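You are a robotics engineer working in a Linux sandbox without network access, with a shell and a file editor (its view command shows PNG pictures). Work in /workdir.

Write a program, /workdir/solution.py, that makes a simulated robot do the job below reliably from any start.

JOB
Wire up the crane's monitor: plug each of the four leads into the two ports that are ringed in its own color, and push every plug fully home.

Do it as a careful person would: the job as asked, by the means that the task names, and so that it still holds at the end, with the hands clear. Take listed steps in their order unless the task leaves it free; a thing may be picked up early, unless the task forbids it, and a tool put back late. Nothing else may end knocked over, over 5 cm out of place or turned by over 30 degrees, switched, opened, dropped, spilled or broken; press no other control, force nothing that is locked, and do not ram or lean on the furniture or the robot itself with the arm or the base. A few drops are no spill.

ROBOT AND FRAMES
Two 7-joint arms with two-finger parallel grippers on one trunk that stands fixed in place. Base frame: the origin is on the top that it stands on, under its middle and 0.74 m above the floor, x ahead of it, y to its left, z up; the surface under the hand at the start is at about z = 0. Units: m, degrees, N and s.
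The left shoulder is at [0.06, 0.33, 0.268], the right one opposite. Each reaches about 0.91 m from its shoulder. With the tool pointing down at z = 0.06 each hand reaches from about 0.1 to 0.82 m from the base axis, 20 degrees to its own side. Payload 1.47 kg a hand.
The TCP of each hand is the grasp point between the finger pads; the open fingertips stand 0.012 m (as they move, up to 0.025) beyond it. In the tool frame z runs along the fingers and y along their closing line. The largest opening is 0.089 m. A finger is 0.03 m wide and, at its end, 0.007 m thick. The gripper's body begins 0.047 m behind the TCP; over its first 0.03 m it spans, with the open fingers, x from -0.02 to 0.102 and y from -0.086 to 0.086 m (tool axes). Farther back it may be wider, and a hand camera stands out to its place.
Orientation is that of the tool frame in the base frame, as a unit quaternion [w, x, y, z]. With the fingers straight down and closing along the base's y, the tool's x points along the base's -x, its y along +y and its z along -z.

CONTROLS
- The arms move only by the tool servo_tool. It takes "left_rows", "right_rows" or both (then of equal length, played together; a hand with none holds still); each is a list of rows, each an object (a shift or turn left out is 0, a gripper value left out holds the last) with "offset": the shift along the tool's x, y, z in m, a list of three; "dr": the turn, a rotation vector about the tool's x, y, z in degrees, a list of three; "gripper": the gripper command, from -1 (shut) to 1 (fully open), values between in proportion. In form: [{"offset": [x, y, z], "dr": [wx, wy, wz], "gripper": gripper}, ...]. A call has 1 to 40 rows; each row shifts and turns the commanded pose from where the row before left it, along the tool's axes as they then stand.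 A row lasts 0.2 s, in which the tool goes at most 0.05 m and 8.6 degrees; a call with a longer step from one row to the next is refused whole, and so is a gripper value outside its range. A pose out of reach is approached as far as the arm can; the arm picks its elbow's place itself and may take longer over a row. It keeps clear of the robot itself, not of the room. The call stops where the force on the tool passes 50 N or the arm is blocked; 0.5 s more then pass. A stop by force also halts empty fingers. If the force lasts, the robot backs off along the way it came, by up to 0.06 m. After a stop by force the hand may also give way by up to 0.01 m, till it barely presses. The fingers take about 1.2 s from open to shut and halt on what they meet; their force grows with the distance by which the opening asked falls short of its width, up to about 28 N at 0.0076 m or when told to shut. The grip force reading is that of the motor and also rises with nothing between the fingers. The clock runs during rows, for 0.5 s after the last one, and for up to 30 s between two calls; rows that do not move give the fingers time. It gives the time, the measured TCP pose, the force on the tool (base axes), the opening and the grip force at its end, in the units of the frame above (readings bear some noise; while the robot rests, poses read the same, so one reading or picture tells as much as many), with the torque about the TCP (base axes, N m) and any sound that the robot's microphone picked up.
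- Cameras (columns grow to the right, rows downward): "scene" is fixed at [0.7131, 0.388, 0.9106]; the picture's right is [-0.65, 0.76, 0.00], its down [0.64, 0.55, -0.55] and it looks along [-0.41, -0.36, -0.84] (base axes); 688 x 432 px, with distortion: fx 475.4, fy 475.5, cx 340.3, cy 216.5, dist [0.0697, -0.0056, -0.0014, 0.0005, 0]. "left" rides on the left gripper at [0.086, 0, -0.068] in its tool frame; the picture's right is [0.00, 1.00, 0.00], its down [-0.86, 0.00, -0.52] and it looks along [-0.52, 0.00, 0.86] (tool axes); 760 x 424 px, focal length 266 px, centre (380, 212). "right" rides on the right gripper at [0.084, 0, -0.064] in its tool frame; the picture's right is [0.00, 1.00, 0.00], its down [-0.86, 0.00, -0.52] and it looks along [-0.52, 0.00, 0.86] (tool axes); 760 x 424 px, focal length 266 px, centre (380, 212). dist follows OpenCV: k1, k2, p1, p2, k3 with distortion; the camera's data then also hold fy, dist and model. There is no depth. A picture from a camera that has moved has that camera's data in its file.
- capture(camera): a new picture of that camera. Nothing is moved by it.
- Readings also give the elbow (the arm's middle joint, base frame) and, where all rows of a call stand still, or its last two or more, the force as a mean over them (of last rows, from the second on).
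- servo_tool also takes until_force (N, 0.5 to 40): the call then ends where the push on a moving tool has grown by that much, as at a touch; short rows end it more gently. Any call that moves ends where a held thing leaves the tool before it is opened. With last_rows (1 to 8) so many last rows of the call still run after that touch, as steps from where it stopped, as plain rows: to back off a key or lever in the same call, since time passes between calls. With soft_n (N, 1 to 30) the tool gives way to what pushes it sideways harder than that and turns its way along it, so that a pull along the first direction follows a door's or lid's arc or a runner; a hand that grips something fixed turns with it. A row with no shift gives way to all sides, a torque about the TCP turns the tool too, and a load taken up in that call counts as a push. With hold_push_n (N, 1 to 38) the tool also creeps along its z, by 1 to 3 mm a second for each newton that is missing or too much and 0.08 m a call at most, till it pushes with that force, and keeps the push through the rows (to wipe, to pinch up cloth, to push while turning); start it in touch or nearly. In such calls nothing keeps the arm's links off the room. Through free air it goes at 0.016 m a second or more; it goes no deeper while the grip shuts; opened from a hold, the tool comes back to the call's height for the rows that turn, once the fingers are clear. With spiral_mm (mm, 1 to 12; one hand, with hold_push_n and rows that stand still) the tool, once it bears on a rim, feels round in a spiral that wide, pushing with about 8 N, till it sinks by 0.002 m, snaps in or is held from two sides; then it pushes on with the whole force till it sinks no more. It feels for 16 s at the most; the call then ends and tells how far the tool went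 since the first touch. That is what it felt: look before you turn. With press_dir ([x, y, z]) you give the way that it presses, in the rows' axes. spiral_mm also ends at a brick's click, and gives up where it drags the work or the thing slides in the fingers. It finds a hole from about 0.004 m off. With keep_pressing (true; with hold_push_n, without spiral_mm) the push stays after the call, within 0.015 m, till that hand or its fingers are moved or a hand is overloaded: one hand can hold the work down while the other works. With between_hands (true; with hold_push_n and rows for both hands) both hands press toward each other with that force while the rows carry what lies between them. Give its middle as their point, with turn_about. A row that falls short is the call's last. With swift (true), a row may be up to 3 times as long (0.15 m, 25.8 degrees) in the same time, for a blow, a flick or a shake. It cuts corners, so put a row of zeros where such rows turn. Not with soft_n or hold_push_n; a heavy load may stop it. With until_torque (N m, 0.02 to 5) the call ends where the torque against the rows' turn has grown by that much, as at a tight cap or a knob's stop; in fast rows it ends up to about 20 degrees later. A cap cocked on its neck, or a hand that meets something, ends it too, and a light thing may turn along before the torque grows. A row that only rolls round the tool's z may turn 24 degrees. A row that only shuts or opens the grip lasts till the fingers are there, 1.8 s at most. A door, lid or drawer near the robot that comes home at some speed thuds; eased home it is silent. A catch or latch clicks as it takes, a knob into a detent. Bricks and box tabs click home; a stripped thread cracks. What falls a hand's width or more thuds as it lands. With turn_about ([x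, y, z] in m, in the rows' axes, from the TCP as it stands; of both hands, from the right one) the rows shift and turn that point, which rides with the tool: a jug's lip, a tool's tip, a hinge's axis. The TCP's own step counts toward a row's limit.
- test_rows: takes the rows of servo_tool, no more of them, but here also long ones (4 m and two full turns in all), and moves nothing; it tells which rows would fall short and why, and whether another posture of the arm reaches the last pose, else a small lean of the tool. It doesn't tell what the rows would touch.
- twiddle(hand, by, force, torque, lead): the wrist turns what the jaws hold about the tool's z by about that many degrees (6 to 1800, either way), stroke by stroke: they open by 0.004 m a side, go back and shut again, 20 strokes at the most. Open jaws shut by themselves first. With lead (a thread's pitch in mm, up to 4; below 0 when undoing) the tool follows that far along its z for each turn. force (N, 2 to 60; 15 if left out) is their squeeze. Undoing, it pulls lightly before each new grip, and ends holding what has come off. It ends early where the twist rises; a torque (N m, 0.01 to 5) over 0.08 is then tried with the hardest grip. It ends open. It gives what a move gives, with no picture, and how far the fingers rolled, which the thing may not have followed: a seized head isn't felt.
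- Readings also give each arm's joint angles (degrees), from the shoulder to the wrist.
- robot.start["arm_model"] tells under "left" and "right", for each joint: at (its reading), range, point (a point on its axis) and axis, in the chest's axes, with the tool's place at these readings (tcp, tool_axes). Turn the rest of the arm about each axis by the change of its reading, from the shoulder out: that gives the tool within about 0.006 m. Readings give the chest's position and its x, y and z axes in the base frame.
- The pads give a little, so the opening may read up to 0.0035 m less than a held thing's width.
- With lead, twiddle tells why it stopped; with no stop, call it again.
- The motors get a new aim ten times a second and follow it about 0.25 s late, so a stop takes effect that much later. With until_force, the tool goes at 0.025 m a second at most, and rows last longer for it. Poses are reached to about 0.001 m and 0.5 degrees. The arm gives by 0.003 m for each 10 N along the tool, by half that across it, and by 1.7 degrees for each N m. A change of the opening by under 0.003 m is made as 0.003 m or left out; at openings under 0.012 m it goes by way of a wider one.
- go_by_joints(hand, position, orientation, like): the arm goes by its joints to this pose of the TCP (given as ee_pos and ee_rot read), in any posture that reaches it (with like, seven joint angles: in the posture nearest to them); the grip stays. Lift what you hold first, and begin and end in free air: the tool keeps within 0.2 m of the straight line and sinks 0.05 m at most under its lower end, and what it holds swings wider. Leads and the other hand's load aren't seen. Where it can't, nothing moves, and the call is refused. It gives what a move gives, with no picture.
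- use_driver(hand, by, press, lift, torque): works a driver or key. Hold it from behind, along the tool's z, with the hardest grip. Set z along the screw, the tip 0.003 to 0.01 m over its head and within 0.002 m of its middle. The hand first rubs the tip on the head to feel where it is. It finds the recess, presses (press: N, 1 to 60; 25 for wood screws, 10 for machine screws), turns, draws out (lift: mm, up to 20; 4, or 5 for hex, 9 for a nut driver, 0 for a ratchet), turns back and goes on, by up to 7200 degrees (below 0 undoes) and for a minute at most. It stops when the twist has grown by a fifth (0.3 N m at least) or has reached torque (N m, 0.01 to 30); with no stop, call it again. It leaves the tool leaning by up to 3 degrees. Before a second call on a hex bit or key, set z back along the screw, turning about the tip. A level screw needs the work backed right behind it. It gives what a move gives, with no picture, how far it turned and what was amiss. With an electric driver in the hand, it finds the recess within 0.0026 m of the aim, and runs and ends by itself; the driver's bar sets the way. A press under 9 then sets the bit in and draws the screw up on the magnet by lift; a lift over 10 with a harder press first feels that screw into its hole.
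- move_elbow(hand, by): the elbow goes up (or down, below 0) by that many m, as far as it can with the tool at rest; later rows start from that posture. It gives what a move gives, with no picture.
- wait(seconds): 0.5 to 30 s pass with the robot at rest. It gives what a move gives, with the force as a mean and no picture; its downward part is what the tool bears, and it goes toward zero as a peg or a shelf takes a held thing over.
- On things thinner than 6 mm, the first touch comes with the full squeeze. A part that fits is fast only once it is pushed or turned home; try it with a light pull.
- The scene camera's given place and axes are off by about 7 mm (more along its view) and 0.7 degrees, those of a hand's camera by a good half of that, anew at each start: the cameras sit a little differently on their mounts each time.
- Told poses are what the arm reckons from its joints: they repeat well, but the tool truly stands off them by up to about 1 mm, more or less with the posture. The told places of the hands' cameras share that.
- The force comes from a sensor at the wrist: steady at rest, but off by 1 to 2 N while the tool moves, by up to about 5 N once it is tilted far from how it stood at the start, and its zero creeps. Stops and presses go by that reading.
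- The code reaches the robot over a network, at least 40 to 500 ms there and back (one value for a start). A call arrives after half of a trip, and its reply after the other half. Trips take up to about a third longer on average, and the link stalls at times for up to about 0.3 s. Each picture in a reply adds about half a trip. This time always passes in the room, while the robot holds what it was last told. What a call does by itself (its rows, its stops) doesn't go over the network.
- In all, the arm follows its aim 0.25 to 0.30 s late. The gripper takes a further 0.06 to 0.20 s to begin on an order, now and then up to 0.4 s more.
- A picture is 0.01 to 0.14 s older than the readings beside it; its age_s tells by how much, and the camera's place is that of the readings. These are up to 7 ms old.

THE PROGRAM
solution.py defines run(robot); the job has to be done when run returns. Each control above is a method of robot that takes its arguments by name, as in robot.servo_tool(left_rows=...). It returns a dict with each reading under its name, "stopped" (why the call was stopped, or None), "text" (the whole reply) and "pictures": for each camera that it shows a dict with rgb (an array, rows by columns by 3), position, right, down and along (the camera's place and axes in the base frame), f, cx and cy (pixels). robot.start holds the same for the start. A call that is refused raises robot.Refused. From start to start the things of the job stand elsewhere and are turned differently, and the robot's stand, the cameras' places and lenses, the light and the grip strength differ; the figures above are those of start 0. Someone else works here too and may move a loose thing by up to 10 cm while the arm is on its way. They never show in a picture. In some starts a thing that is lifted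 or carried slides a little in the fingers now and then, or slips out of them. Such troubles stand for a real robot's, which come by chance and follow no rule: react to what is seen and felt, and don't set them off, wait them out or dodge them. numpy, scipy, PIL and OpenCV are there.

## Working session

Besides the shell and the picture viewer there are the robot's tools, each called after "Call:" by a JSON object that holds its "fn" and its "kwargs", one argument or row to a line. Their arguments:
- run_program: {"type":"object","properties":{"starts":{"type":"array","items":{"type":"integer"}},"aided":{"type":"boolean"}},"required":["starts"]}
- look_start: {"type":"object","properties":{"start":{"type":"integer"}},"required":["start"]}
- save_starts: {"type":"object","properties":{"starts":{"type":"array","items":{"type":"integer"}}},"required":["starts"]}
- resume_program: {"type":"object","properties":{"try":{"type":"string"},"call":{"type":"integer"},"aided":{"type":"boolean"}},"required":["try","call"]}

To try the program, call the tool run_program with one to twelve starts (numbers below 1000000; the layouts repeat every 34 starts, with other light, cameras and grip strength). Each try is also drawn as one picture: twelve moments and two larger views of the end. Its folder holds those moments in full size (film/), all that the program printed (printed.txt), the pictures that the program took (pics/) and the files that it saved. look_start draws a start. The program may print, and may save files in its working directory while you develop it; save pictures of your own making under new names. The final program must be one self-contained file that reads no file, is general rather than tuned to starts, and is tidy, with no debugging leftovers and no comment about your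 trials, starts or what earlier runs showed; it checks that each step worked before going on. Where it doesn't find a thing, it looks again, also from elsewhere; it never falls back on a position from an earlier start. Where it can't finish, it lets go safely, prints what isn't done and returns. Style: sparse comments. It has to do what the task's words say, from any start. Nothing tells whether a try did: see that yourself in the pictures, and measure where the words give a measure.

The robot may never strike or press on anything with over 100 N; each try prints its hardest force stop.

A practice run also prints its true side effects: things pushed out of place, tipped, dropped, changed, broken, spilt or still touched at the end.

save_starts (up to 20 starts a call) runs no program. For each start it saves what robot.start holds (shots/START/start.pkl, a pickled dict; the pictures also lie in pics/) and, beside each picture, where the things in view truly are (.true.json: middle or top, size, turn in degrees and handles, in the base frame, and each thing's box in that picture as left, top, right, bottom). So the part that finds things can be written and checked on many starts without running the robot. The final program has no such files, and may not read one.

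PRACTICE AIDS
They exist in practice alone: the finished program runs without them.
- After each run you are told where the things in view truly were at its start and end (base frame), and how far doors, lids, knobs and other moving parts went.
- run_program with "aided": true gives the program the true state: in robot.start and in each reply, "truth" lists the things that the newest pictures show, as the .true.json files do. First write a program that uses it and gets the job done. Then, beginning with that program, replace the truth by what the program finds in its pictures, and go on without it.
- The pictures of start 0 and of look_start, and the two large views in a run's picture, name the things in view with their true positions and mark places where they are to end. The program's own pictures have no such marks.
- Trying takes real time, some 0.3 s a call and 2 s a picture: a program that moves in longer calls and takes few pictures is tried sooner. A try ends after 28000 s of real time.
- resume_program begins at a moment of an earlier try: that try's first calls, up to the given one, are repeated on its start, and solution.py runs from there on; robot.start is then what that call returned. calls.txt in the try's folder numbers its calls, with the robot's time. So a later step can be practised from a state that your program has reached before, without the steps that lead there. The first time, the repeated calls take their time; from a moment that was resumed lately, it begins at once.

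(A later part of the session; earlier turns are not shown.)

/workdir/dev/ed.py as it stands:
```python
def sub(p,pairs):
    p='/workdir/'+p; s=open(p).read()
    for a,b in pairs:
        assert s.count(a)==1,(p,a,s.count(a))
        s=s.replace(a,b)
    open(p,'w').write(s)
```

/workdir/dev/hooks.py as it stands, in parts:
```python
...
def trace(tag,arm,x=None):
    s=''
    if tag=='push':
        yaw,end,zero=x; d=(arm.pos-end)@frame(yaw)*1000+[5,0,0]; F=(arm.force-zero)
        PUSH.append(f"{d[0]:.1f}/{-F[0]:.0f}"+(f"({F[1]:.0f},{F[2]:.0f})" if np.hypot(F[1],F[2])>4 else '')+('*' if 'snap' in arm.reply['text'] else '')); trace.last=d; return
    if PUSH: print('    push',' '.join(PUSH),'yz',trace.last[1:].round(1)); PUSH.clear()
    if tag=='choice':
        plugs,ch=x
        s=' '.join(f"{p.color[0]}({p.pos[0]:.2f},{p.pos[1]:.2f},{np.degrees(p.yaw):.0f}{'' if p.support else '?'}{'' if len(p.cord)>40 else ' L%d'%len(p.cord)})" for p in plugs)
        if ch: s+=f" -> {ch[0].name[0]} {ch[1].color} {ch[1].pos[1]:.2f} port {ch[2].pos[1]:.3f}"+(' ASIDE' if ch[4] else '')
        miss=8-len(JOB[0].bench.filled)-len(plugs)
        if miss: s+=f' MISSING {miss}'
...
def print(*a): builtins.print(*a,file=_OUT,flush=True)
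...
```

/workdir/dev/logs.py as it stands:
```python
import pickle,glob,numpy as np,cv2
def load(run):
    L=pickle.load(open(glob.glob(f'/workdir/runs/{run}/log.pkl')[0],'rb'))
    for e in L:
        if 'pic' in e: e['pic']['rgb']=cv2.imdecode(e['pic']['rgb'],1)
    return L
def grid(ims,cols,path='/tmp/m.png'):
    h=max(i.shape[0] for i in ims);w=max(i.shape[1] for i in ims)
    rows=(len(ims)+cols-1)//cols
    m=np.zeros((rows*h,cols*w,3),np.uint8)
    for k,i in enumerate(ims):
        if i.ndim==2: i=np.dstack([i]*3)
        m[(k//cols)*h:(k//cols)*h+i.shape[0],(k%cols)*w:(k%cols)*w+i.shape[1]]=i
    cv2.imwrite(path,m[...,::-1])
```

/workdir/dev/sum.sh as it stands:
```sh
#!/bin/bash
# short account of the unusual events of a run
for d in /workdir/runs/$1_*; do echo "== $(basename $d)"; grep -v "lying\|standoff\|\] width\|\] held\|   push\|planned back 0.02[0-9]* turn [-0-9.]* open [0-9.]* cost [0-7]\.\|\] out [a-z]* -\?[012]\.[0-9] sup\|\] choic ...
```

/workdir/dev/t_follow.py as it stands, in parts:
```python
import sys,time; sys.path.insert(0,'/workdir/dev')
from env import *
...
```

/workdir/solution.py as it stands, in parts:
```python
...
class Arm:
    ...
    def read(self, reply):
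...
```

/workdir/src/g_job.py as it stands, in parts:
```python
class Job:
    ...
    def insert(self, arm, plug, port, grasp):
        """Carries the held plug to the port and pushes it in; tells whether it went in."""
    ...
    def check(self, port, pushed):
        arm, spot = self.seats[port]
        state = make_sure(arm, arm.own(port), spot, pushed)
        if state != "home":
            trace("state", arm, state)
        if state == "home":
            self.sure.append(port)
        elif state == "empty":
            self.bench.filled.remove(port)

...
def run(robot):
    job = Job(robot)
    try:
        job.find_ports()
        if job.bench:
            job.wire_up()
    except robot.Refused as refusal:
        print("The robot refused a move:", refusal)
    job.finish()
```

Call:
{"fn": "run_program", "kwargs": {
  "starts": [714000,738857,763713,788569,813424,838283,863141,887997,912844,937701],
  "aided": true
}}

```text
start 714000: the program ran to its end; ended at 783 s after 472 calls; force stops 0; side effects: none; picture: runs/023_start714000/film.png
truly, at the start (base frame, m): yellow lead middle [0.276, 0.354, 0.003]; yellow plug middle [0.383, 0.391, 0.006], turned -92.0 degrees; yellow plug middle [0.381, 0.311, 0.006], turned -92.0 degrees; red lead middle [0.23, 0.12, 0.002]; red plug middle [0.376, 0.203, 0.006], turned -103.0 degrees; red plug middle [0.322, -0.021, 0.006], turned -103.0 degrees; blue lead middle [0.27, -0.099, 0.003]; blue plug middle [0.384, -0.064, 0.006], turned -95.0 degrees; blue plug middle [0.376, -0.154, 0.006], turned -95.0 degrees; green lead middle [0.264, -0.286, 0.003]; green plug middle [0.357, -0.217, 0.006], turned -74.0 degrees; green plug middle [0.38, -0.293, 0.006], turned -74.0 degrees
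truly, at the end (base frame, m): yellow lead middle [0.332, 0.222, 0.023]; yellow plug middle [0.435, 0.28, 0.045], turned -90.0 degrees; yellow plug middle [0.435, 0.165, 0.045], turned -90.0 degrees; red lead middle [0.344, 0.167, 0.021]; red plug middle [0.435, 0.35, 0.045], turned -90.0 degrees; red plug middle [0.435, -0.015, 0.045], turned -90.0 degrees; blue lead middle [0.333, 0.015, 0.022]; blue plug middle [0.435, 0.105, 0.045], turned -90.0 degrees; blue plug middle [0.434, -0.075, 0.045], turned -90.0 degrees; green lead middle [0.334, -0.207, 0.023]; green plug middle [0.437, -0.135, 0.045], turned -90.0 degrees; green plug middle [0.437, -0.275, 0.045], turned -90.0 degrees
FILLED 8 sure 8 failed 0 calls 371 pics 103

start 738857: the program ran to its end; ended at 1011 s after 566 calls; force stops 0; side effects: none; picture: runs/023_start738857/film.png
truly, at the start (base frame, m): yellow lead middle [0.289, 0.291, 0.003]; yellow plug middle [0.385, 0.354, 0.006], turned -77.0 degrees; yellow plug middle [0.402, 0.275, 0.006], turned -78.0 degrees; red lead middle [0.293, 0.07, 0.005]; red plug middle [0.422, 0.147, 0.006], turned -97.0 degrees; red plug middle [0.395, -0.082, 0.006], turned -97.0 degrees; blue lead middle [0.246, -0.167, 0.004]; blue plug middle [0.306, -0.066, 0.006], turned -54.0 degrees; blue plug middle [0.362, -0.137, 0.006], turned -55.0 degrees; green lead middle [0.246, -0.216, 0.003]; green plug middle [0.359, -0.185, 0.007], turned -94.0 degrees; green plug middle [0.349, -0.265, 0.006], turned -96.0 degrees
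truly, at the end (base frame, m): yellow lead middle [0.332, 0.221, 0.022]; yellow plug middle [0.435, 0.28, 0.045], turned -90.0 degrees; yellow plug middle [0.435, 0.165, 0.045], turned -90.0 degrees; red lead middle [0.342, 0.175, 0.027]; red plug middle [0.435, 0.35, 0.045], turned -90.0 degrees; red plug middle [0.435, -0.015, 0.045], turned -90.0 degrees; blue lead middle [0.335, 0.009, 0.023]; blue plug middle [0.435, 0.105, 0.045], turned -90.0 degrees; blue plug middle [0.434, -0.075, 0.045], turned -90.0 degrees; green lead middle [0.335, -0.215, 0.023]; green plug middle [0.437, -0.135, 0.045], turned -90.0 degrees; green plug middle [0.437, -0.275, 0.045], turned -90.0 degrees
FILLED 8 sure 8 failed 3 calls 448 pics 120

start 763713: the program ran to its end; ended at 1016 s after 489 calls; force stops 0; side effects: none; picture: runs/023_start763713/film.png
truly, at the start (base frame, m): yellow lead middle [0.215, 0.249, 0.003]; yellow plug middle [0.286, 0.338, 0.006], turned -59.0 degrees; yellow plug middle [0.327, 0.27, 0.006], turned -59.0 degrees; red lead middle [0.193, 0.029, 0.002]; red plug middle [0.266, 0.174, 0.006], turned -66.0 degrees; red plug middle [0.354, -0.034, 0.006], turned -76.0 degrees; blue lead middle [0.294, -0.142, 0.003]; blue plug middle [0.415, -0.143, 0.006], turned -105.0 degrees; blue plug middle [0.377, -0.224, 0.006], turned -114.0 degrees; green lead middle [0.319, -0.428, 0.003]; green plug middle [0.394, -0.339, 0.006], turned -61.0 degrees; green plug middle [0.433, -0.409, 0.006], turned -61.0 degrees
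truly, at the end (base frame, m): yellow lead middle [0.332, 0.172, 0.023]; yellow plug middle [0.435, 0.23, 0.045], turned -90.0 degrees; yellow plug middle [0.435, 0.115, 0.045], turned -90.0 degrees; red lead middle [0.347, 0.116, 0.016]; red plug middle [0.435, 0.3, 0.044], turned -91.0 degrees; red plug middle [0.435, -0.065, 0.045], turned -90.0 degrees; blue lead middle [0.333, -0.035, 0.022]; blue plug middle [0.434, 0.055, 0.045], turned -90.0 degrees; blue plug middle [0.434, -0.125, 0.045], turned -90.0 degrees; green lead middle [0.334, -0.253, 0.023]; green plug middle [0.437, -0.185, 0.045], turned -90.0 degrees; green plug middle [0.437, -0.325, 0.045], turned -90.0 degrees
FILLED 8 sure 8 failed 1 calls 383 pics 108

start 788569: the program ran to its end; ended at 1012 s after 494 calls; force stops 0; side effects: none; picture: runs/023_start788569/film.png
truly, at the start (base frame, m): yellow lead middle [0.3, 0.196, 0.003]; yellow plug middle [0.387, 0.269, 0.006], turned -71.0 degrees; yellow plug middle [0.414, 0.193, 0.006], turned -71.0 degrees; red lead middle [0.259, 0.047, 0.003]; red plug middle [0.294, 0.205, 0.006], turned -54.0 degrees; red plug middle [0.43, 0.02, 0.006], turned -54.0 degrees; blue lead middle [0.249, -0.092, 0.003]; blue plug middle [0.362, -0.053, 0.006], turned -93.0 degrees; blue plug middle [0.357, -0.143, 0.006], turned -93.0 degrees; green lead middle [0.224, -0.325, 0.003]; green plug middle [0.312, -0.249, 0.006], turned -69.0 degrees; green plug middle [0.34, -0.324, 0.006], turned -69.0 degrees
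truly, at the end (base frame, m): yellow lead middle [0.332, 0.222, 0.021]; yellow plug middle [0.435, 0.28, 0.045], turned -90.0 degrees; yellow plug middle [0.435, 0.165, 0.045], turned -89.0 degrees; red lead middle [0.341, 0.171, 0.026]; red plug middle [0.435, 0.349, 0.044], turned -89.0 degrees; red plug middle [0.435, -0.015, 0.045], turned -90.0 degrees; blue lead middle [0.333, 0.015, 0.022]; blue plug middle [0.434, 0.105, 0.045], turned -90.0 degrees; blue plug middle [0.434, -0.075, 0.045], turned -90.0 degrees; green lead middle [0.333, -0.205, 0.023]; green plug middle [0.437, -0.135, 0.045], turned -90.0 degrees; green plug middle [0.437, -0.275, 0.045], turned -90.0 degrees
FILLED 8 sure 8 failed 1 calls 387 pics 109

start 813424: the program ran to its end; ended at 824 s after 494 calls; force stops 0; side effects: none; picture: runs/023_start813424/film.png
truly, at the start (base frame, m): yellow lead middle [0.275, 0.385, 0.003]; yellow plug middle [0.388, 0.373, 0.006], turned -117.0 degrees; yellow plug middle [0.352, 0.302, 0.006], turned -117.0 degrees; red lead middle [0.244, 0.086, 0.002]; red plug middle [0.294, 0.246, 0.006], turned -60.0 degrees; red plug middle [0.407, 0.046, 0.006], turned -60.0 degrees; blue lead middle [0.234, -0.072, 0.003]; blue plug middle [0.35, -0.047, 0.006], turned -100.0 degrees; blue plug middle [0.334, -0.136, 0.006], turned -100.0 degrees; green lead middle [0.261, -0.256, 0.003]; green plug middle [0.369, -0.213, 0.006], turned -88.0 degrees; green plug middle [0.371, -0.293, 0.006], turned -88.0 degrees
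truly, at the end (base frame, m): yellow lead middle [0.332, 0.222, 0.022]; yellow plug middle [0.435, 0.28, 0.045], turned -90.0 degrees; yellow plug middle [0.435, 0.165, 0.045], turned -90.0 degrees; red lead middle [0.343, 0.167, 0.027]; red plug middle [0.435, 0.35, 0.046], turned -90.0 degrees; red plug middle [0.435, -0.015, 0.045], turned -90.0 degrees; blue lead middle [0.333, 0.015, 0.022]; blue plug middle [0.435, 0.105, 0.045], turned -90.0 degrees; blue plug middle [0.434, -0.075, 0.045], turned -90.0 degrees; green lead middle [0.333, -0.206, 0.022]; green plug middle [0.437, -0.135, 0.045], turned -90.0 degrees; green plug middle [0.437, -0.275, 0.045], turned -90.0 degrees
FILLED 8 sure 8 failed 1 calls 388 pics 108

start 838283: the program ran to its end; ended at 923 s after 537 calls; force stops 0; side effects: none; picture: runs/023_start838283/film.png
truly, at the start (base frame, m): yellow lead middle [0.214, 0.481, 0.003]; yellow plug middle [0.328, 0.476, 0.006], turned -113.0 degrees; yellow plug middle [0.297, 0.402, 0.006], turned -113.0 degrees; red lead middle [0.2, 0.132, 0.003]; red plug middle [0.331, 0.247, 0.006], turned -90.0 degrees; red plug middle [0.314, 0.01, 0.006], turned -93.0 degrees; blue lead middle [0.293, -0.008, 0.003]; blue plug middle [0.39, 0.057, 0.006], turned -79.0 degrees; blue plug middle [0.413, -0.03, 0.006], turned -81.0 degrees; green lead middle [0.277, -0.166, 0.003]; green plug middle [0.393, -0.161, 0.006], turned -108.0 degrees; green plug middle [0.368, -0.237, 0.006], turned -108.0 degrees
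truly, at the end (base frame, m): yellow lead middle [0.332, 0.321, 0.023]; yellow plug middle [0.435, 0.38, 0.045], turned -90.0 degrees; yellow plug middle [0.435, 0.265, 0.045], turned -90.0 degrees; red lead middle [0.342, 0.267, 0.026]; red plug middle [0.435, 0.45, 0.045], turned -90.0 degrees; red plug middle [0.435, 0.085, 0.045], turned -90.0 degrees; blue lead middle [0.333, 0.113, 0.022]; blue plug middle [0.435, 0.205, 0.045], turned -90.0 degrees; blue plug middle [0.434, 0.025, 0.045], turned -90.0 degrees; green lead middle [0.334, -0.104, 0.023]; green plug middle [0.437, -0.035, 0.045], turned -90.0 degrees; green plug middle [0.437, -0.175, 0.045], turned -90.0 degrees
FILLED 8 sure 8 failed 2 calls 422 pics 117

start 863141: the program ran to its end; ended at 935 s after 534 calls; force stops 0; side effects: none; picture: runs/023_start863141/film.png
truly, at the start (base frame, m): yellow lead middle [0.218, 0.251, 0.003]; yellow plug middle [0.329, 0.278, 0.006], turned -97.0 degrees; yellow plug middle [0.319, 0.199, 0.006], turned -97.0 degrees; red lead middle [0.137, 0.01, 0.003]; red plug middle [0.272, 0.109, 0.006], turned -97.0 degrees; red plug middle [0.242, -0.122, 0.006], turned -97.0 degrees; blue lead middle [0.28, -0.148, 0.003]; blue plug middle [0.389, -0.099, 0.006], turned -88.0 degrees; blue plug middle [0.392, -0.189, 0.006], turned -88.0 degrees; green lead middle [0.324, -0.364, 0.003]; green plug middle [0.404, -0.281, 0.006], turned -64.0 degrees; green plug middle [0.439, -0.353, 0.006], turned -64.0 degrees
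truly, at the end (base frame, m): yellow lead middle [0.332, 0.223, 0.022]; yellow plug middle [0.435, 0.28, 0.045], turned -91.0 degrees; yellow plug middle [0.435, 0.165, 0.045], turned -91.0 degrees; red lead middle [0.34, 0.167, 0.027]; red plug middle [0.435, 0.35, 0.044], turned -91.0 degrees; red plug middle [0.434, -0.015, 0.046], turned -91.0 degrees; blue lead middle [0.333, 0.014, 0.022]; blue plug middle [0.434, 0.105, 0.045], turned -90.0 degrees; blue plug middle [0.434, -0.075, 0.045], turned -90.0 degrees; green lead middle [0.334, -0.203, 0.023]; green plug middle [0.437, -0.135, 0.045], turned -90.0 degrees; green plug middle [0.437, -0.275, 0.045], turned -90.0 degrees
FILLED 8 sure 8 failed 2 calls 422 pics 114

start 887997: the program ran to its end; ended at 988 s after 532 calls; force stops 0; side effects: none; picture: runs/023_start887997/film.png
truly, at the start (base frame, m): yellow lead middle [0.315, 0.371, 0.003]; yellow plug middle [0.423, 0.406, 0.006], turned -93.0 degrees; yellow plug middle [0.42, 0.326, 0.006], turned -93.0 degrees; red lead middle [0.185, 0.094, 0.002]; red plug middle [0.323, 0.188, 0.006], turned -99.0 degrees; red plug middle [0.287, -0.039, 0.006], turned -99.0 degrees; blue lead middle [0.286, -0.109, 0.003]; blue plug middle [0.386, -0.044, 0.006], turned -79.0 degrees; blue plug middle [0.402, -0.133, 0.006], turned -79.0 degrees; green lead middle [0.185, -0.208, 0.003]; green plug middle [0.274, -0.134, 0.007], turned -69.0 degrees; green plug middle [0.3, -0.208, 0.006], turned -70.0 degrees
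truly, at the end (base frame, m): yellow lead middle [0.334, 0.221, 0.022]; yellow plug middle [0.435, 0.28, 0.045], turned -91.0 degrees; red lead middle [0.341, 0.167, 0.026]; red plug middle [0.435, 0.35, 0.044], turned -91.0 degrees; red plug middle [0.435, -0.015, 0.045], turned -90.0 degrees; blue lead middle [0.333, 0.015, 0.022]; blue plug middle [0.435, 0.105, 0.045], turned -90.0 degrees; blue plug middle [0.434, -0.075, 0.045], turned -90.0 degrees; green lead middle [0.334, -0.207, 0.023]; green plug middle [0.437, -0.135, 0.045], turned -90.0 degrees; green plug middle [0.437, -0.275, 0.045], turned -90.0 degrees
FILLED 8 sure 8 failed 3 calls 415 pics 119

start 912844: the program ran to its end; ended at 1042 s after 536 calls; force stops 0; side effects: none; picture: runs/023_start912844/film.png
truly, at the start (base frame, m): yellow lead middle [0.297, 0.347, 0.003]; yellow plug middle [0.405, 0.382, 0.006], turned -92.0 degrees; yellow plug middle [0.402, 0.302, 0.006], turned -92.0 degrees; red lead middle [0.221, 0.12, 0.003]; red plug middle [0.376, 0.185, 0.006], turned -111.0 degrees; red plug middle [0.295, -0.031, 0.007], turned -111.0 degrees; blue lead middle [0.275, -0.058, 0.003]; blue plug middle [0.393, -0.069, 0.006], turned -117.0 degrees; blue plug middle [0.352, -0.149, 0.006], turned -117.0 degrees; green lead middle [0.284, -0.277, 0.003]; green plug middle [0.382, -0.214, 0.006], turned -77.0 degrees; green plug middle [0.399, -0.293, 0.006], turned -78.0 degrees
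truly, at the end (base frame, m): yellow lead middle [0.332, 0.221, 0.023]; yellow plug middle [0.435, 0.28, 0.045], turned -90.0 degrees; yellow plug middle [0.435, 0.165, 0.045], turned -90.0 degrees; red lead middle [0.342, 0.167, 0.027]; red plug middle [0.435, 0.35, 0.045], turned -91.0 degrees; red plug middle [0.435, -0.015, 0.045], turned -90.0 degrees; blue lead middle [0.334, 0.019, 0.022]; blue plug middle [0.435, 0.105, 0.045], turned -90.0 degrees; blue plug middle [0.434, -0.075, 0.045], turned -90.0 degrees; green lead middle [0.333, -0.207, 0.023]; green plug middle [0.437, -0.135, 0.045], turned -90.0 degrees; green plug middle [0.437, -0.275, 0.045], turned -90.0 degrees
FILLED 8 sure 8 failed 2 calls 421 pics 117

start 937701: the program ran to its end; ended at 864 s after 512 calls; force stops 0; side effects: none; picture: runs/023_start937701/film.png
truly, at the start (base frame, m): yellow lead middle [0.198, 0.18, 0.004]; yellow plug middle [0.285, 0.258, 0.007], turned -68.0 degrees; yellow plug middle [0.31, 0.178, 0.006], turned -68.0 degrees; red lead middle [0.234, 0.138, 0.002]; red plug middle [0.391, 0.198, 0.006], turned -113.0 degrees; red plug middle [0.302, -0.015, 0.006], turned -111.0 degrees; blue lead middle [0.3, -0.128, 0.003]; blue plug middle [0.399, -0.063, 0.006], turned -79.0 degrees; blue plug middle [0.416, -0.151, 0.006], turned -79.0 degrees; green lead middle [0.216, -0.203, 0.003]; green plug middle [0.295, -0.119, 0.007], turned -62.0 degrees; green plug middle [0.332, -0.189, 0.006], turned -63.0 degrees
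truly, at the end (base frame, m): yellow lead middle [0.334, 0.219, 0.023]; yellow plug middle [0.435, 0.28, 0.044], turned -91.0 degrees; yellow plug middle [0.435, 0.165, 0.045], turned -90.0 degrees; red lead middle [0.346, 0.168, 0.016]; red plug middle [0.435, 0.35, 0.045], turned -90.0 degrees; red plug middle [0.435, -0.015, 0.045], turned -90.0 degrees; blue lead middle [0.333, 0.015, 0.022]; blue plug middle [0.435, 0.105, 0.045], turned -90.0 degrees; blue plug middle [0.434, -0.075, 0.045], turned -90.0 degrees; green lead middle [0.334, -0.207, 0.023]; green plug middle [0.437, -0.135, 0.045], turned -90.0 degrees; green plug middle [0.437, -0.275, 0.045], turned -90.0 degrees
FILLED 8 sure 8 failed 2 calls 401 pics 113
```

```bash
cd /workdir; dev/sum.sh 023 150 | grep -v "POSTURE\|snag None"; grep "out yellow" runs/023_start887997/trace.txt; cat runs/023_start887997/printed.txt | tail -5 | cut -c1-300
```

```text
== 023_start714000
== 023_start738857
[64/35] -> l yellow 0.36 port 0.280 ASIDE
[75/37] lay ([307.5, 393.0, 0.0], (0.0)) at [377.6, 353.0, 39.8]
[229/78] planned back 0.021 turn 0.00 open 0.032 cost 10.1
[262/87] planned back 0.005 turn 0.35 open 0.052 cost 15.1
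   STOP right [404.9, -127.5, 26.7] {} stopped in row 9 (right hand): the held thing left the tool; the commanded pose is now the measured one [-0.1, 
[273/88] lay ([348.5, -68.0, 0.0], (0.0)) at [405.4, -128.0, 40.4]
[322/102] planned back 0.10300000000000001 turn 0.00 open 0.032 cost 19.5
[329/102] lay ([250.5, -68.9, 0.0], (0.0)) at [375.4, -108.9, 68.1]
   SHORT left [429.1, 104.7, 64.6] [1.0, 3.3, -4.1] 0 [67.9, 11.9, -36.3, 136.3, 11.7, 34.8, -157.4] []
== 023_start763713
[199/72] planned back 0.061 turn 0.00 open 0.032 cost 14.1
[206/72] lay ([291.6, -323.9, 0.0], (0.0)) at [388.8, -363.9, 40.2]
[287/95] planned back 0.021 turn 0.00 open 0.032 cost 12.1
== 023_start788569
[154/63] planned back 0.012 turn 0.35 open 0.034 cost 12.6
[165/64] lay ([342.1, 7.2, 0.0], (0.0)) at [413.9, 47.2, 39.7]
[211/78] planned back 0.021 turn 0.00 open 0.041 cost 8.6
== 023_start813424
[270/90] planned back 0.075 turn 0.00 open 0.024 cost 16.3
[277/90] lay ([278.3, 338.2, 0.0], (0.0)) at [240.9, 218.2, 39.9]
== 023_start838283
[29/26] -> l red 0.25 port 0.450 ASIDE
[38/28] lay ([332.9, 327.7, 0.0], (0.0)) at [324.6, 247.7, 39.3]
   RESET left [[75.1, -90.4, -40.0, 138.3, -48.5, 121.2, -134.9]]
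   STOP left [407.1, -16.6, 26.3] {} stopped in row 7 (left hand): the held thing left the tool; the commanded pose is now the measured one [0.3, 0.5,
   STOP left [408.7, 23.3, 65.0] {'until_force': 8}  [-0.6, 0.1, 0.0]
[195/72] blocked None at [408.7, 23.3, 65.0]
[195/72] lay ([280.4, 23.3, 0.0], (0.0)) at [408.7, 23.3, 65.0]
== 023_start863141
[237/81] planned back 0.061 turn 0.00 open 0.032 cost 14.1
[244/81] lay ([292.4, -287.9, 0.0], (0.0)) at [391.1, -307.9, 39.1]
[294/95] planned back 0.005 turn 0.00 open 0.032 cost 12.1
[302/96] lay ([348.4, -3.1, 0.0], (0.0)) at [317.0, 16.9, 39.2]
== 023_start887997
[29/26] -> l red 0.19 port 0.349 ASIDE
[38/28] lay ([331.8, 230.1, 0.0], (0.0)) at [317.0, 190.1, 40.1]
[143/60] planned back 0.061 turn 0.00 open 0.032 cost 14.1
[150/60] lay ([291.8, 408.5, 0.0], (0.0)) at [378.6, 348.5, 39.7]
[255/92] planned back 0.061 turn 0.00 open 0.032 cost 14.1
[262/92] lay ([291.8, -132.4, 0.0], (0.0)) at [304.1, -72.4, 39.5]
== 023_start912844
[64/35] -> l red 0.18 port 0.350 ASIDE
[77/37] lay ([332.4, 229.8, 0.0], (0.0)) at [369.0, 189.8, 39.5]
[231/81] slipped 0.0211 at [391.5, -74.6, 69.8]
[231/81] lay ([282.4, -94.6, 0.0], (0.0)) at [391.5, -74.6, 69.8]
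== 023_start937701
[188/72] planned back 0.061 turn 0.00 open 0.032 cost 14.1
[195/72] lay ([292.4, -136.2, 0.0], (0.0)) at [300.9, -76.2, 39.4]
[273/95] planned back 0.061 turn 0.00 open 0.032 cost 14.1
[282/95] lay ([267.4, 385.5, 0.0], (0.0)) at [283.2, 225.5, 39.8]
[73/37] out yellow 1.0 sup 0.89 true [450.0, 165.0, 45.0] 0.0 tilt 90
[216/78] out yellow 0.3 sup 0.84 true [450.0, 279.7, 45.0] -1.0 tilt 90
[388/115] out yellow 1.0 sup 0.87 true [450.0, 165.0, 45.0] 0.0 tilt 90
[401/116] out yellow 0.4 sup 0.86 true [450.0, 279.7, 45.0] -1.0 tilt 90
FILLED 8 sure 8 failed 3 calls 415 pics 119
```

```bash
cd /workdir; python3 - <<'EOF'
import sys; sys.path.insert(0,'dev')
from ed import sub
sub('src/g_job.py',[
('''        if state != "home":
            trace("state", arm, state)
''','''        trace("state", arm, state)
'''),
('''    except robot.Refused as refusal:
        print("The robot refused a move:", refusal)
''','''    except (robot.Refused, ValueError, cv2.error) as error:
        print("Stopped early:", error)
'''),
])
sub('dev/hooks.py',[("    s=''\n    if tag=='push':","    s=''\n    if tag=='state' and x=='home': return\n    if tag=='push':")])
EOF
cat > dev/final.sh <<'EOF'
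#!/bin/bash
cd /workdir; cat src/[a-y]_*.py | grep -v '^ *trace(' > solution.py; python3 -m py_compile solution.py && echo built final
EOF
chmod +x dev/final.sh; dev/final.sh; grep -n "trace\|mm(" solution.py; wc solution.py; awk 'length>120' solution.py; python3 -m pyflakes solution.py 2>&1 | head; python3 - <<'EOF'
import ast,re
s=open('/workdir/solution.py').read(); t=ast.parse(s)
names=[n.name for n in ast.walk(t) if isinstance(n,(ast.FunctionDef,ast.ClassDef))]
names+=[x.id for n in t.body if isinstance(n,ast.Assign) for tg in n.targets for x in ast.walk(tg) if isinstance(x,ast.Name)]
names+=[a.asname or a.name for n in t.body if isinstance(n,(ast.Import,ast.ImportFrom)) for a in n.names]
print([n for n in names if len(re.findall(r'\b'+n+r'\b',s))<2])
import numpy as np; print(issubclass(np.linalg.LinAlgError,ValueError))
EOF
```

```text
built final
916:        traced = plugs + [replace(plug, cord=follow(self.views, bench, plug)) for plug in bench.seated()]
917:        cords = {plug.color: plug.cord for plug in sorted(traced, key=lambda plug: len(plug.cord))}
 1137  6680 55040 solution.py
python3.13: No module named pyflakes
[]
True
```

Call:
{"fn": "run_program", "kwargs": {
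  "starts": [20,21,22,23,24]
}}

```text
start 20: the program ran to its end; ended at 1328 s after 767 calls; force stops 0; side effects: none; picture: runs/024_start20/film.png
truly, at the start (base frame, m): yellow lead middle [0.257, 0.397, 0.003]; yellow plug middle [0.358, 0.45, 0.006], turned -83.0 degrees; yellow plug middle [0.368, 0.37, 0.006], turned -83.0 degrees; red lead middle [0.219, 0.174, 0.002]; red plug middle [0.288, 0.326, 0.006], turned -68.0 degrees; red plug middle [0.376, 0.114, 0.006], turned -68.0 degrees; blue lead middle [0.273, 0.0, 0.003]; blue plug middle [0.386, 0.037, 0.006], turned -94.0 degrees; blue plug middle [0.38, -0.053, 0.006], turned -94.0 degrees; green lead middle [0.238, -0.106, 0.003]; green plug middle [0.353, -0.124, 0.006], turned -119.0 degrees; green plug middle [0.313, -0.194, 0.006], turned -119.0 degrees
truly, at the end (base frame, m): yellow lead middle [0.337, 0.331, 0.035]; yellow plug middle [0.435, 0.38, 0.045], turned -91.0 degrees; yellow plug middle [0.435, 0.265, 0.045], turned 90.0 degrees; red lead middle [0.346, 0.266, 0.016]; red plug middle [0.435, 0.45, 0.044], turned -90.0 degrees; red plug middle [0.435, 0.085, 0.045], turned -90.0 degrees; blue lead middle [0.333, 0.115, 0.022]; blue plug middle [0.435, 0.205, 0.045], turned -90.0 degrees; blue plug middle [0.435, 0.025, 0.045], turned -90.0 degrees; green lead middle [0.334, -0.106, 0.023]; green plug middle [0.437, -0.035, 0.045], turned -90.0 degrees; green plug middle [0.437, -0.175, 0.045], turned -90.0 degrees

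start 21: the program ran to its end; ended at 1057 s after 621 calls; force stops 0; side effects: none; picture: runs/024_start21/film.png
truly, at the start (base frame, m): yellow lead middle [0.219, 0.368, 0.003]; yellow plug middle [0.332, 0.383, 0.006], turned -103.0 degrees; yellow plug middle [0.314, 0.305, 0.006], turned -103.0 degrees; red lead middle [0.244, 0.133, 0.002]; red plug middle [0.399, 0.197, 0.006], turned -111.0 degrees; red plug middle [0.316, -0.018, 0.006], turned -111.0 degrees; blue lead middle [0.235, -0.151, 0.003]; blue plug middle [0.335, -0.087, 0.006], turned -79.0 degrees; blue plug middle [0.352, -0.175, 0.006], turned -79.0 degrees; green lead middle [0.253, -0.314, 0.003]; green plug middle [0.342, -0.239, 0.006], turned -70.0 degrees; green plug middle [0.369, -0.315, 0.006], turned -70.0 degrees
truly, at the end (base frame, m): yellow lead middle [0.334, 0.229, 0.024]; yellow plug middle [0.435, 0.28, 0.045], turned -90.0 degrees; yellow plug middle [0.435, 0.165, 0.045], turned -90.0 degrees; red lead middle [0.344, 0.167, 0.022]; red plug middle [0.435, 0.35, 0.045], turned -90.0 degrees; red plug middle [0.435, -0.015, 0.045], turned -90.0 degrees; blue lead middle [0.333, 0.015, 0.022]; blue plug middle [0.435, 0.105, 0.045], turned -90.0 degrees; blue plug middle [0.434, -0.075, 0.045], turned -90.0 degrees; green lead middle [0.334, -0.205, 0.023]; green plug middle [0.437, -0.135, 0.045], turned -90.0 degrees; green plug middle [0.437, -0.275, 0.045], turned -90.0 degrees

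start 22: the program ran to its end; ended at 804 s after 450 calls; force stops 0; side effects: none; picture: runs/024_start22/film.png
truly, at the start (base frame, m): yellow lead middle [0.217, 0.237, 0.004]; yellow plug middle [0.326, 0.269, 0.006], turned -94.0 degrees; yellow plug middle [0.321, 0.189, 0.006], turned -94.0 degrees; red lead middle [0.213, 0.143, 0.002]; red plug middle [0.358, 0.226, 0.006], turned -104.0 degrees; red plug middle [0.304, 0.003, 0.006], turned -104.0 degrees; blue lead middle [0.278, -0.095, 0.003]; blue plug middle [0.396, -0.077, 0.006], turned -104.0 degrees; blue plug middle [0.375, -0.165, 0.006], turned -104.0 degrees; green lead middle [0.279, -0.325, 0.003]; green plug middle [0.388, -0.285, 0.006], turned -90.0 degrees; green plug middle [0.388, -0.365, 0.006], turned -90.0 degrees
truly, at the end (base frame, m): yellow lead middle [0.332, 0.224, 0.022]; yellow plug middle [0.435, 0.28, 0.045], turned -90.0 degrees; yellow plug middle [0.435, 0.165, 0.045], turned -90.0 degrees; red lead middle [0.343, 0.167, 0.023]; red plug middle [0.435, 0.35, 0.045], turned -90.0 degrees; red plug middle [0.435, -0.015, 0.045], turned -90.0 degrees; blue lead middle [0.333, 0.015, 0.022]; blue plug middle [0.435, 0.105, 0.045], turned -90.0 degrees; blue plug middle [0.434, -0.075, 0.045], turned -90.0 degrees; green lead middle [0.334, -0.206, 0.023]; green plug middle [0.437, -0.135, 0.045], turned -90.0 degrees; green plug middle [0.437, -0.275, 0.045], turned -90.0 degrees

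start 23: the program ran to its end; ended at 821 s after 471 calls; force stops 0; side effects: none; picture: runs/024_start23/film.png
truly, at the start (base frame, m): yellow lead middle [0.246, 0.376, 0.003]; yellow plug middle [0.36, 0.372, 0.006], turned -113.0 degrees; yellow plug middle [0.33, 0.298, 0.006], turned -113.0 degrees; red lead middle [0.289, -0.004, 0.002]; red plug middle [0.416, 0.101, 0.006], turned -95.0 degrees; red plug middle [0.405, -0.128, 0.006], turned -94.0 degrees; blue lead middle [0.256, -0.055, 0.003]; blue plug middle [0.38, -0.085, 0.006], turned -120.0 degrees; blue plug middle [0.314, -0.146, 0.006], turned -118.0 degrees; green lead middle [0.28, -0.372, 0.003]; green plug middle [0.361, -0.289, 0.006], turned -64.0 degrees; green plug middle [0.395, -0.361, 0.006], turned -64.0 degrees
truly, at the end (base frame, m): yellow lead middle [0.332, 0.224, 0.021]; yellow plug middle [0.435, 0.28, 0.045], turned -91.0 degrees; yellow plug middle [0.435, 0.165, 0.045], turned -90.0 degrees; red lead middle [0.344, 0.173, 0.023]; red plug middle [0.435, 0.35, 0.045], turned -91.0 degrees; red plug middle [0.435, -0.015, 0.045], turned -90.0 degrees; blue lead middle [0.348, 0.019, 0.029]; blue plug middle [0.435, 0.105, 0.045], turned -90.0 degrees; blue plug middle [0.434, -0.075, 0.045], turned -90.0 degrees; green lead middle [0.334, -0.204, 0.023]; green plug middle [0.437, -0.135, 0.045], turned -90.0 degrees; green plug middle [0.437, -0.275, 0.045], turned -90.0 degrees

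start 24: the program ran to its end; ended at 1072 s after 546 calls; force stops 0; side effects: none; picture: runs/024_start24/film.png
truly, at the start (base frame, m): yellow lead middle [0.222, 0.303, 0.004]; yellow plug middle [0.326, 0.349, 0.006], turned -89.0 degrees; yellow plug middle [0.33, 0.249, 0.006], turned -99.0 degrees; red lead middle [0.271, 0.189, 0.002]; red plug middle [0.431, 0.238, 0.006], turned -116.0 degrees; red plug middle [0.33, 0.032, 0.006], turned -116.0 degrees; blue lead middle [0.237, -0.114, 0.003]; blue plug middle [0.351, -0.079, 0.006], turned -95.0 degrees; blue plug middle [0.342, -0.169, 0.006], turned -95.0 degrees; green lead middle [0.288, -0.231, 0.003]; green plug middle [0.403, -0.218, 0.006], turned -104.0 degrees; green plug middle [0.384, -0.296, 0.006], turned -104.0 degrees
truly, at the end (base frame, m): yellow lead middle [0.335, 0.22, 0.023]; yellow plug middle [0.435, 0.28, 0.045], turned -90.0 degrees; yellow plug middle [0.435, 0.165, 0.045], turned -90.0 degrees; red lead middle [0.347, 0.166, 0.016]; red plug middle [0.435, 0.35, 0.045], turned -90.0 degrees; red plug middle [0.435, -0.015, 0.045], turned -90.0 degrees; blue lead middle [0.333, 0.015, 0.022]; blue plug middle [0.435, 0.105, 0.045], turned -90.0 degrees; blue plug middle [0.434, -0.075, 0.045], turned -90.0 degrees; green lead middle [0.334, -0.206, 0.023]; green plug middle [0.437, -0.135, 0.045], turned -90.0 degrees; green plug middle [0.437, -0.275, 0.045], turned -90.0 degrees
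```

View /workdir/runs/024_start20/film.png

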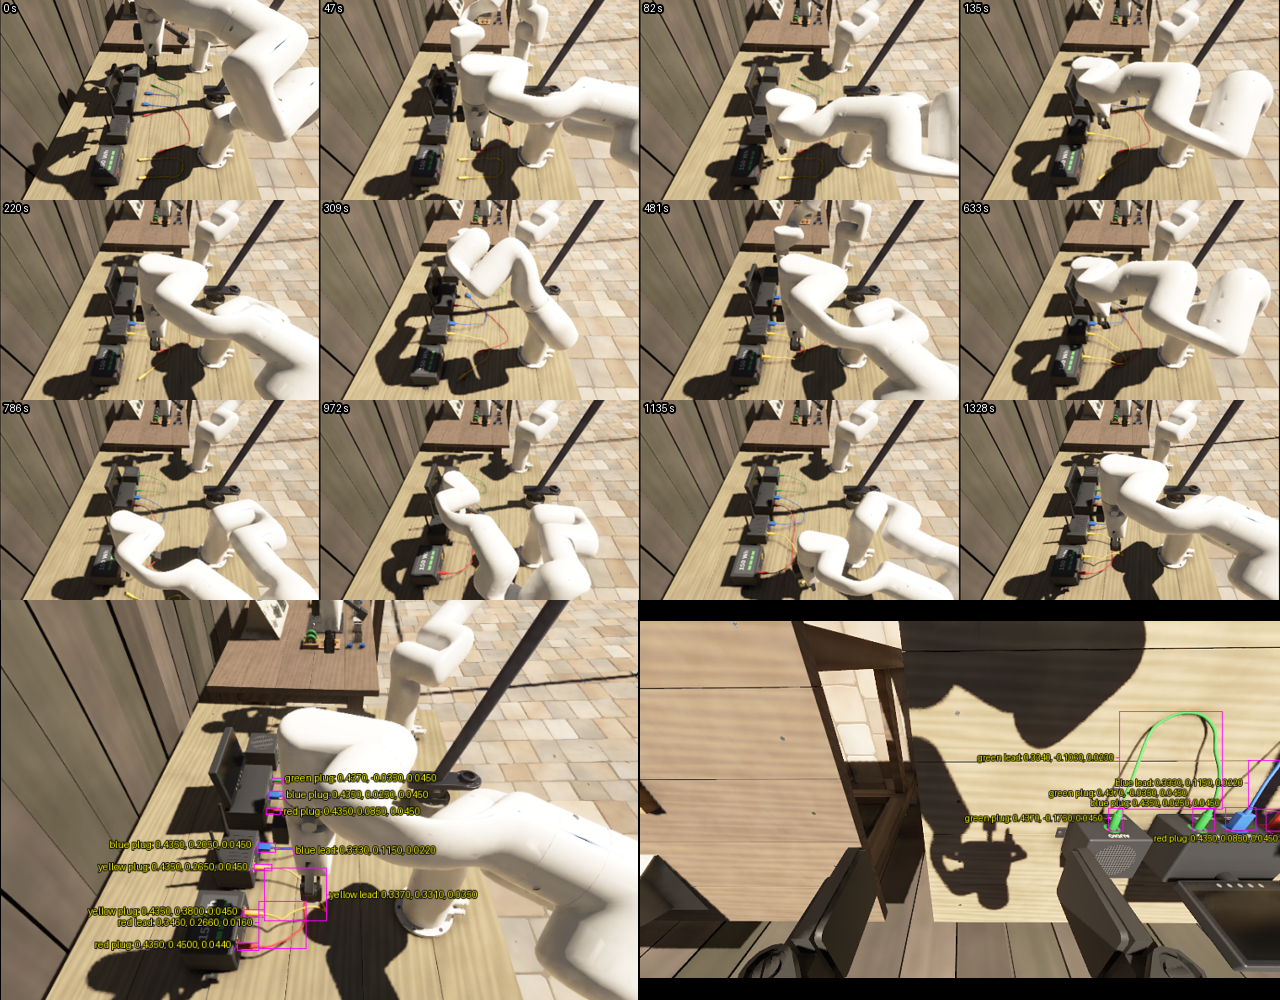

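```bash
cd /workdir; for d in runs/024_*; do echo $d; cut -c1-200 $d/printed.txt; done; ls runs/024_start20/pics | tail -20; ls runs/024_start20/film
```

```text
runs/024_start20
runs/024_start21
runs/024_start22
runs/024_start23
runs/024_start24
714_left.json
714_left.png
726_left.json
726_left.png
741_right.json
741_right.png
755_right.json
755_right.png
769_left.json
769_left.png
780_left.json
780_left.png
792_left.json
792_left.png
803_left.json
803_left.png
813_left.json
813_left.png
827_left.json
827_left.png
00_0s.png
01_47s.png
02_82s.png
03_135s.png
04_220s.png
05_309s.png
06_481s.png
07_633s.png
08_786s.png
09_972s.png
10_1135s.png
11_1328s.png
```

```bash
cd /workdir; cat > dev/last.py <<'EOF'
import sys,glob; sys.path.insert(0,'/workdir/dev')
from logs import *
ims=[]
for run in sys.argv[1:]:
    F=sorted(glob.glob(f'/workdir/runs/{run}/pics/*.png'),key=lambda f:int(f.split('/')[-1].split('_')[0]))[-8:]
    for f in F:
        im=cv2.imread(f)[...,::-1][220:380,300:460]; im=cv2.resize(im,(220,220),interpolation=cv2.INTER_CUBIC)
        cv2.putText(im,run.split('_')[1]+' '+f.split('/')[-1][:-4],(2,12),0,0.45,(255,0,255)); ims.append(im)
grid(ims,8)
EOF
python3 dev/last.py 024_start20 024_start21 024_start22 024_start23 024_start24
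```

```text
(no output)
```

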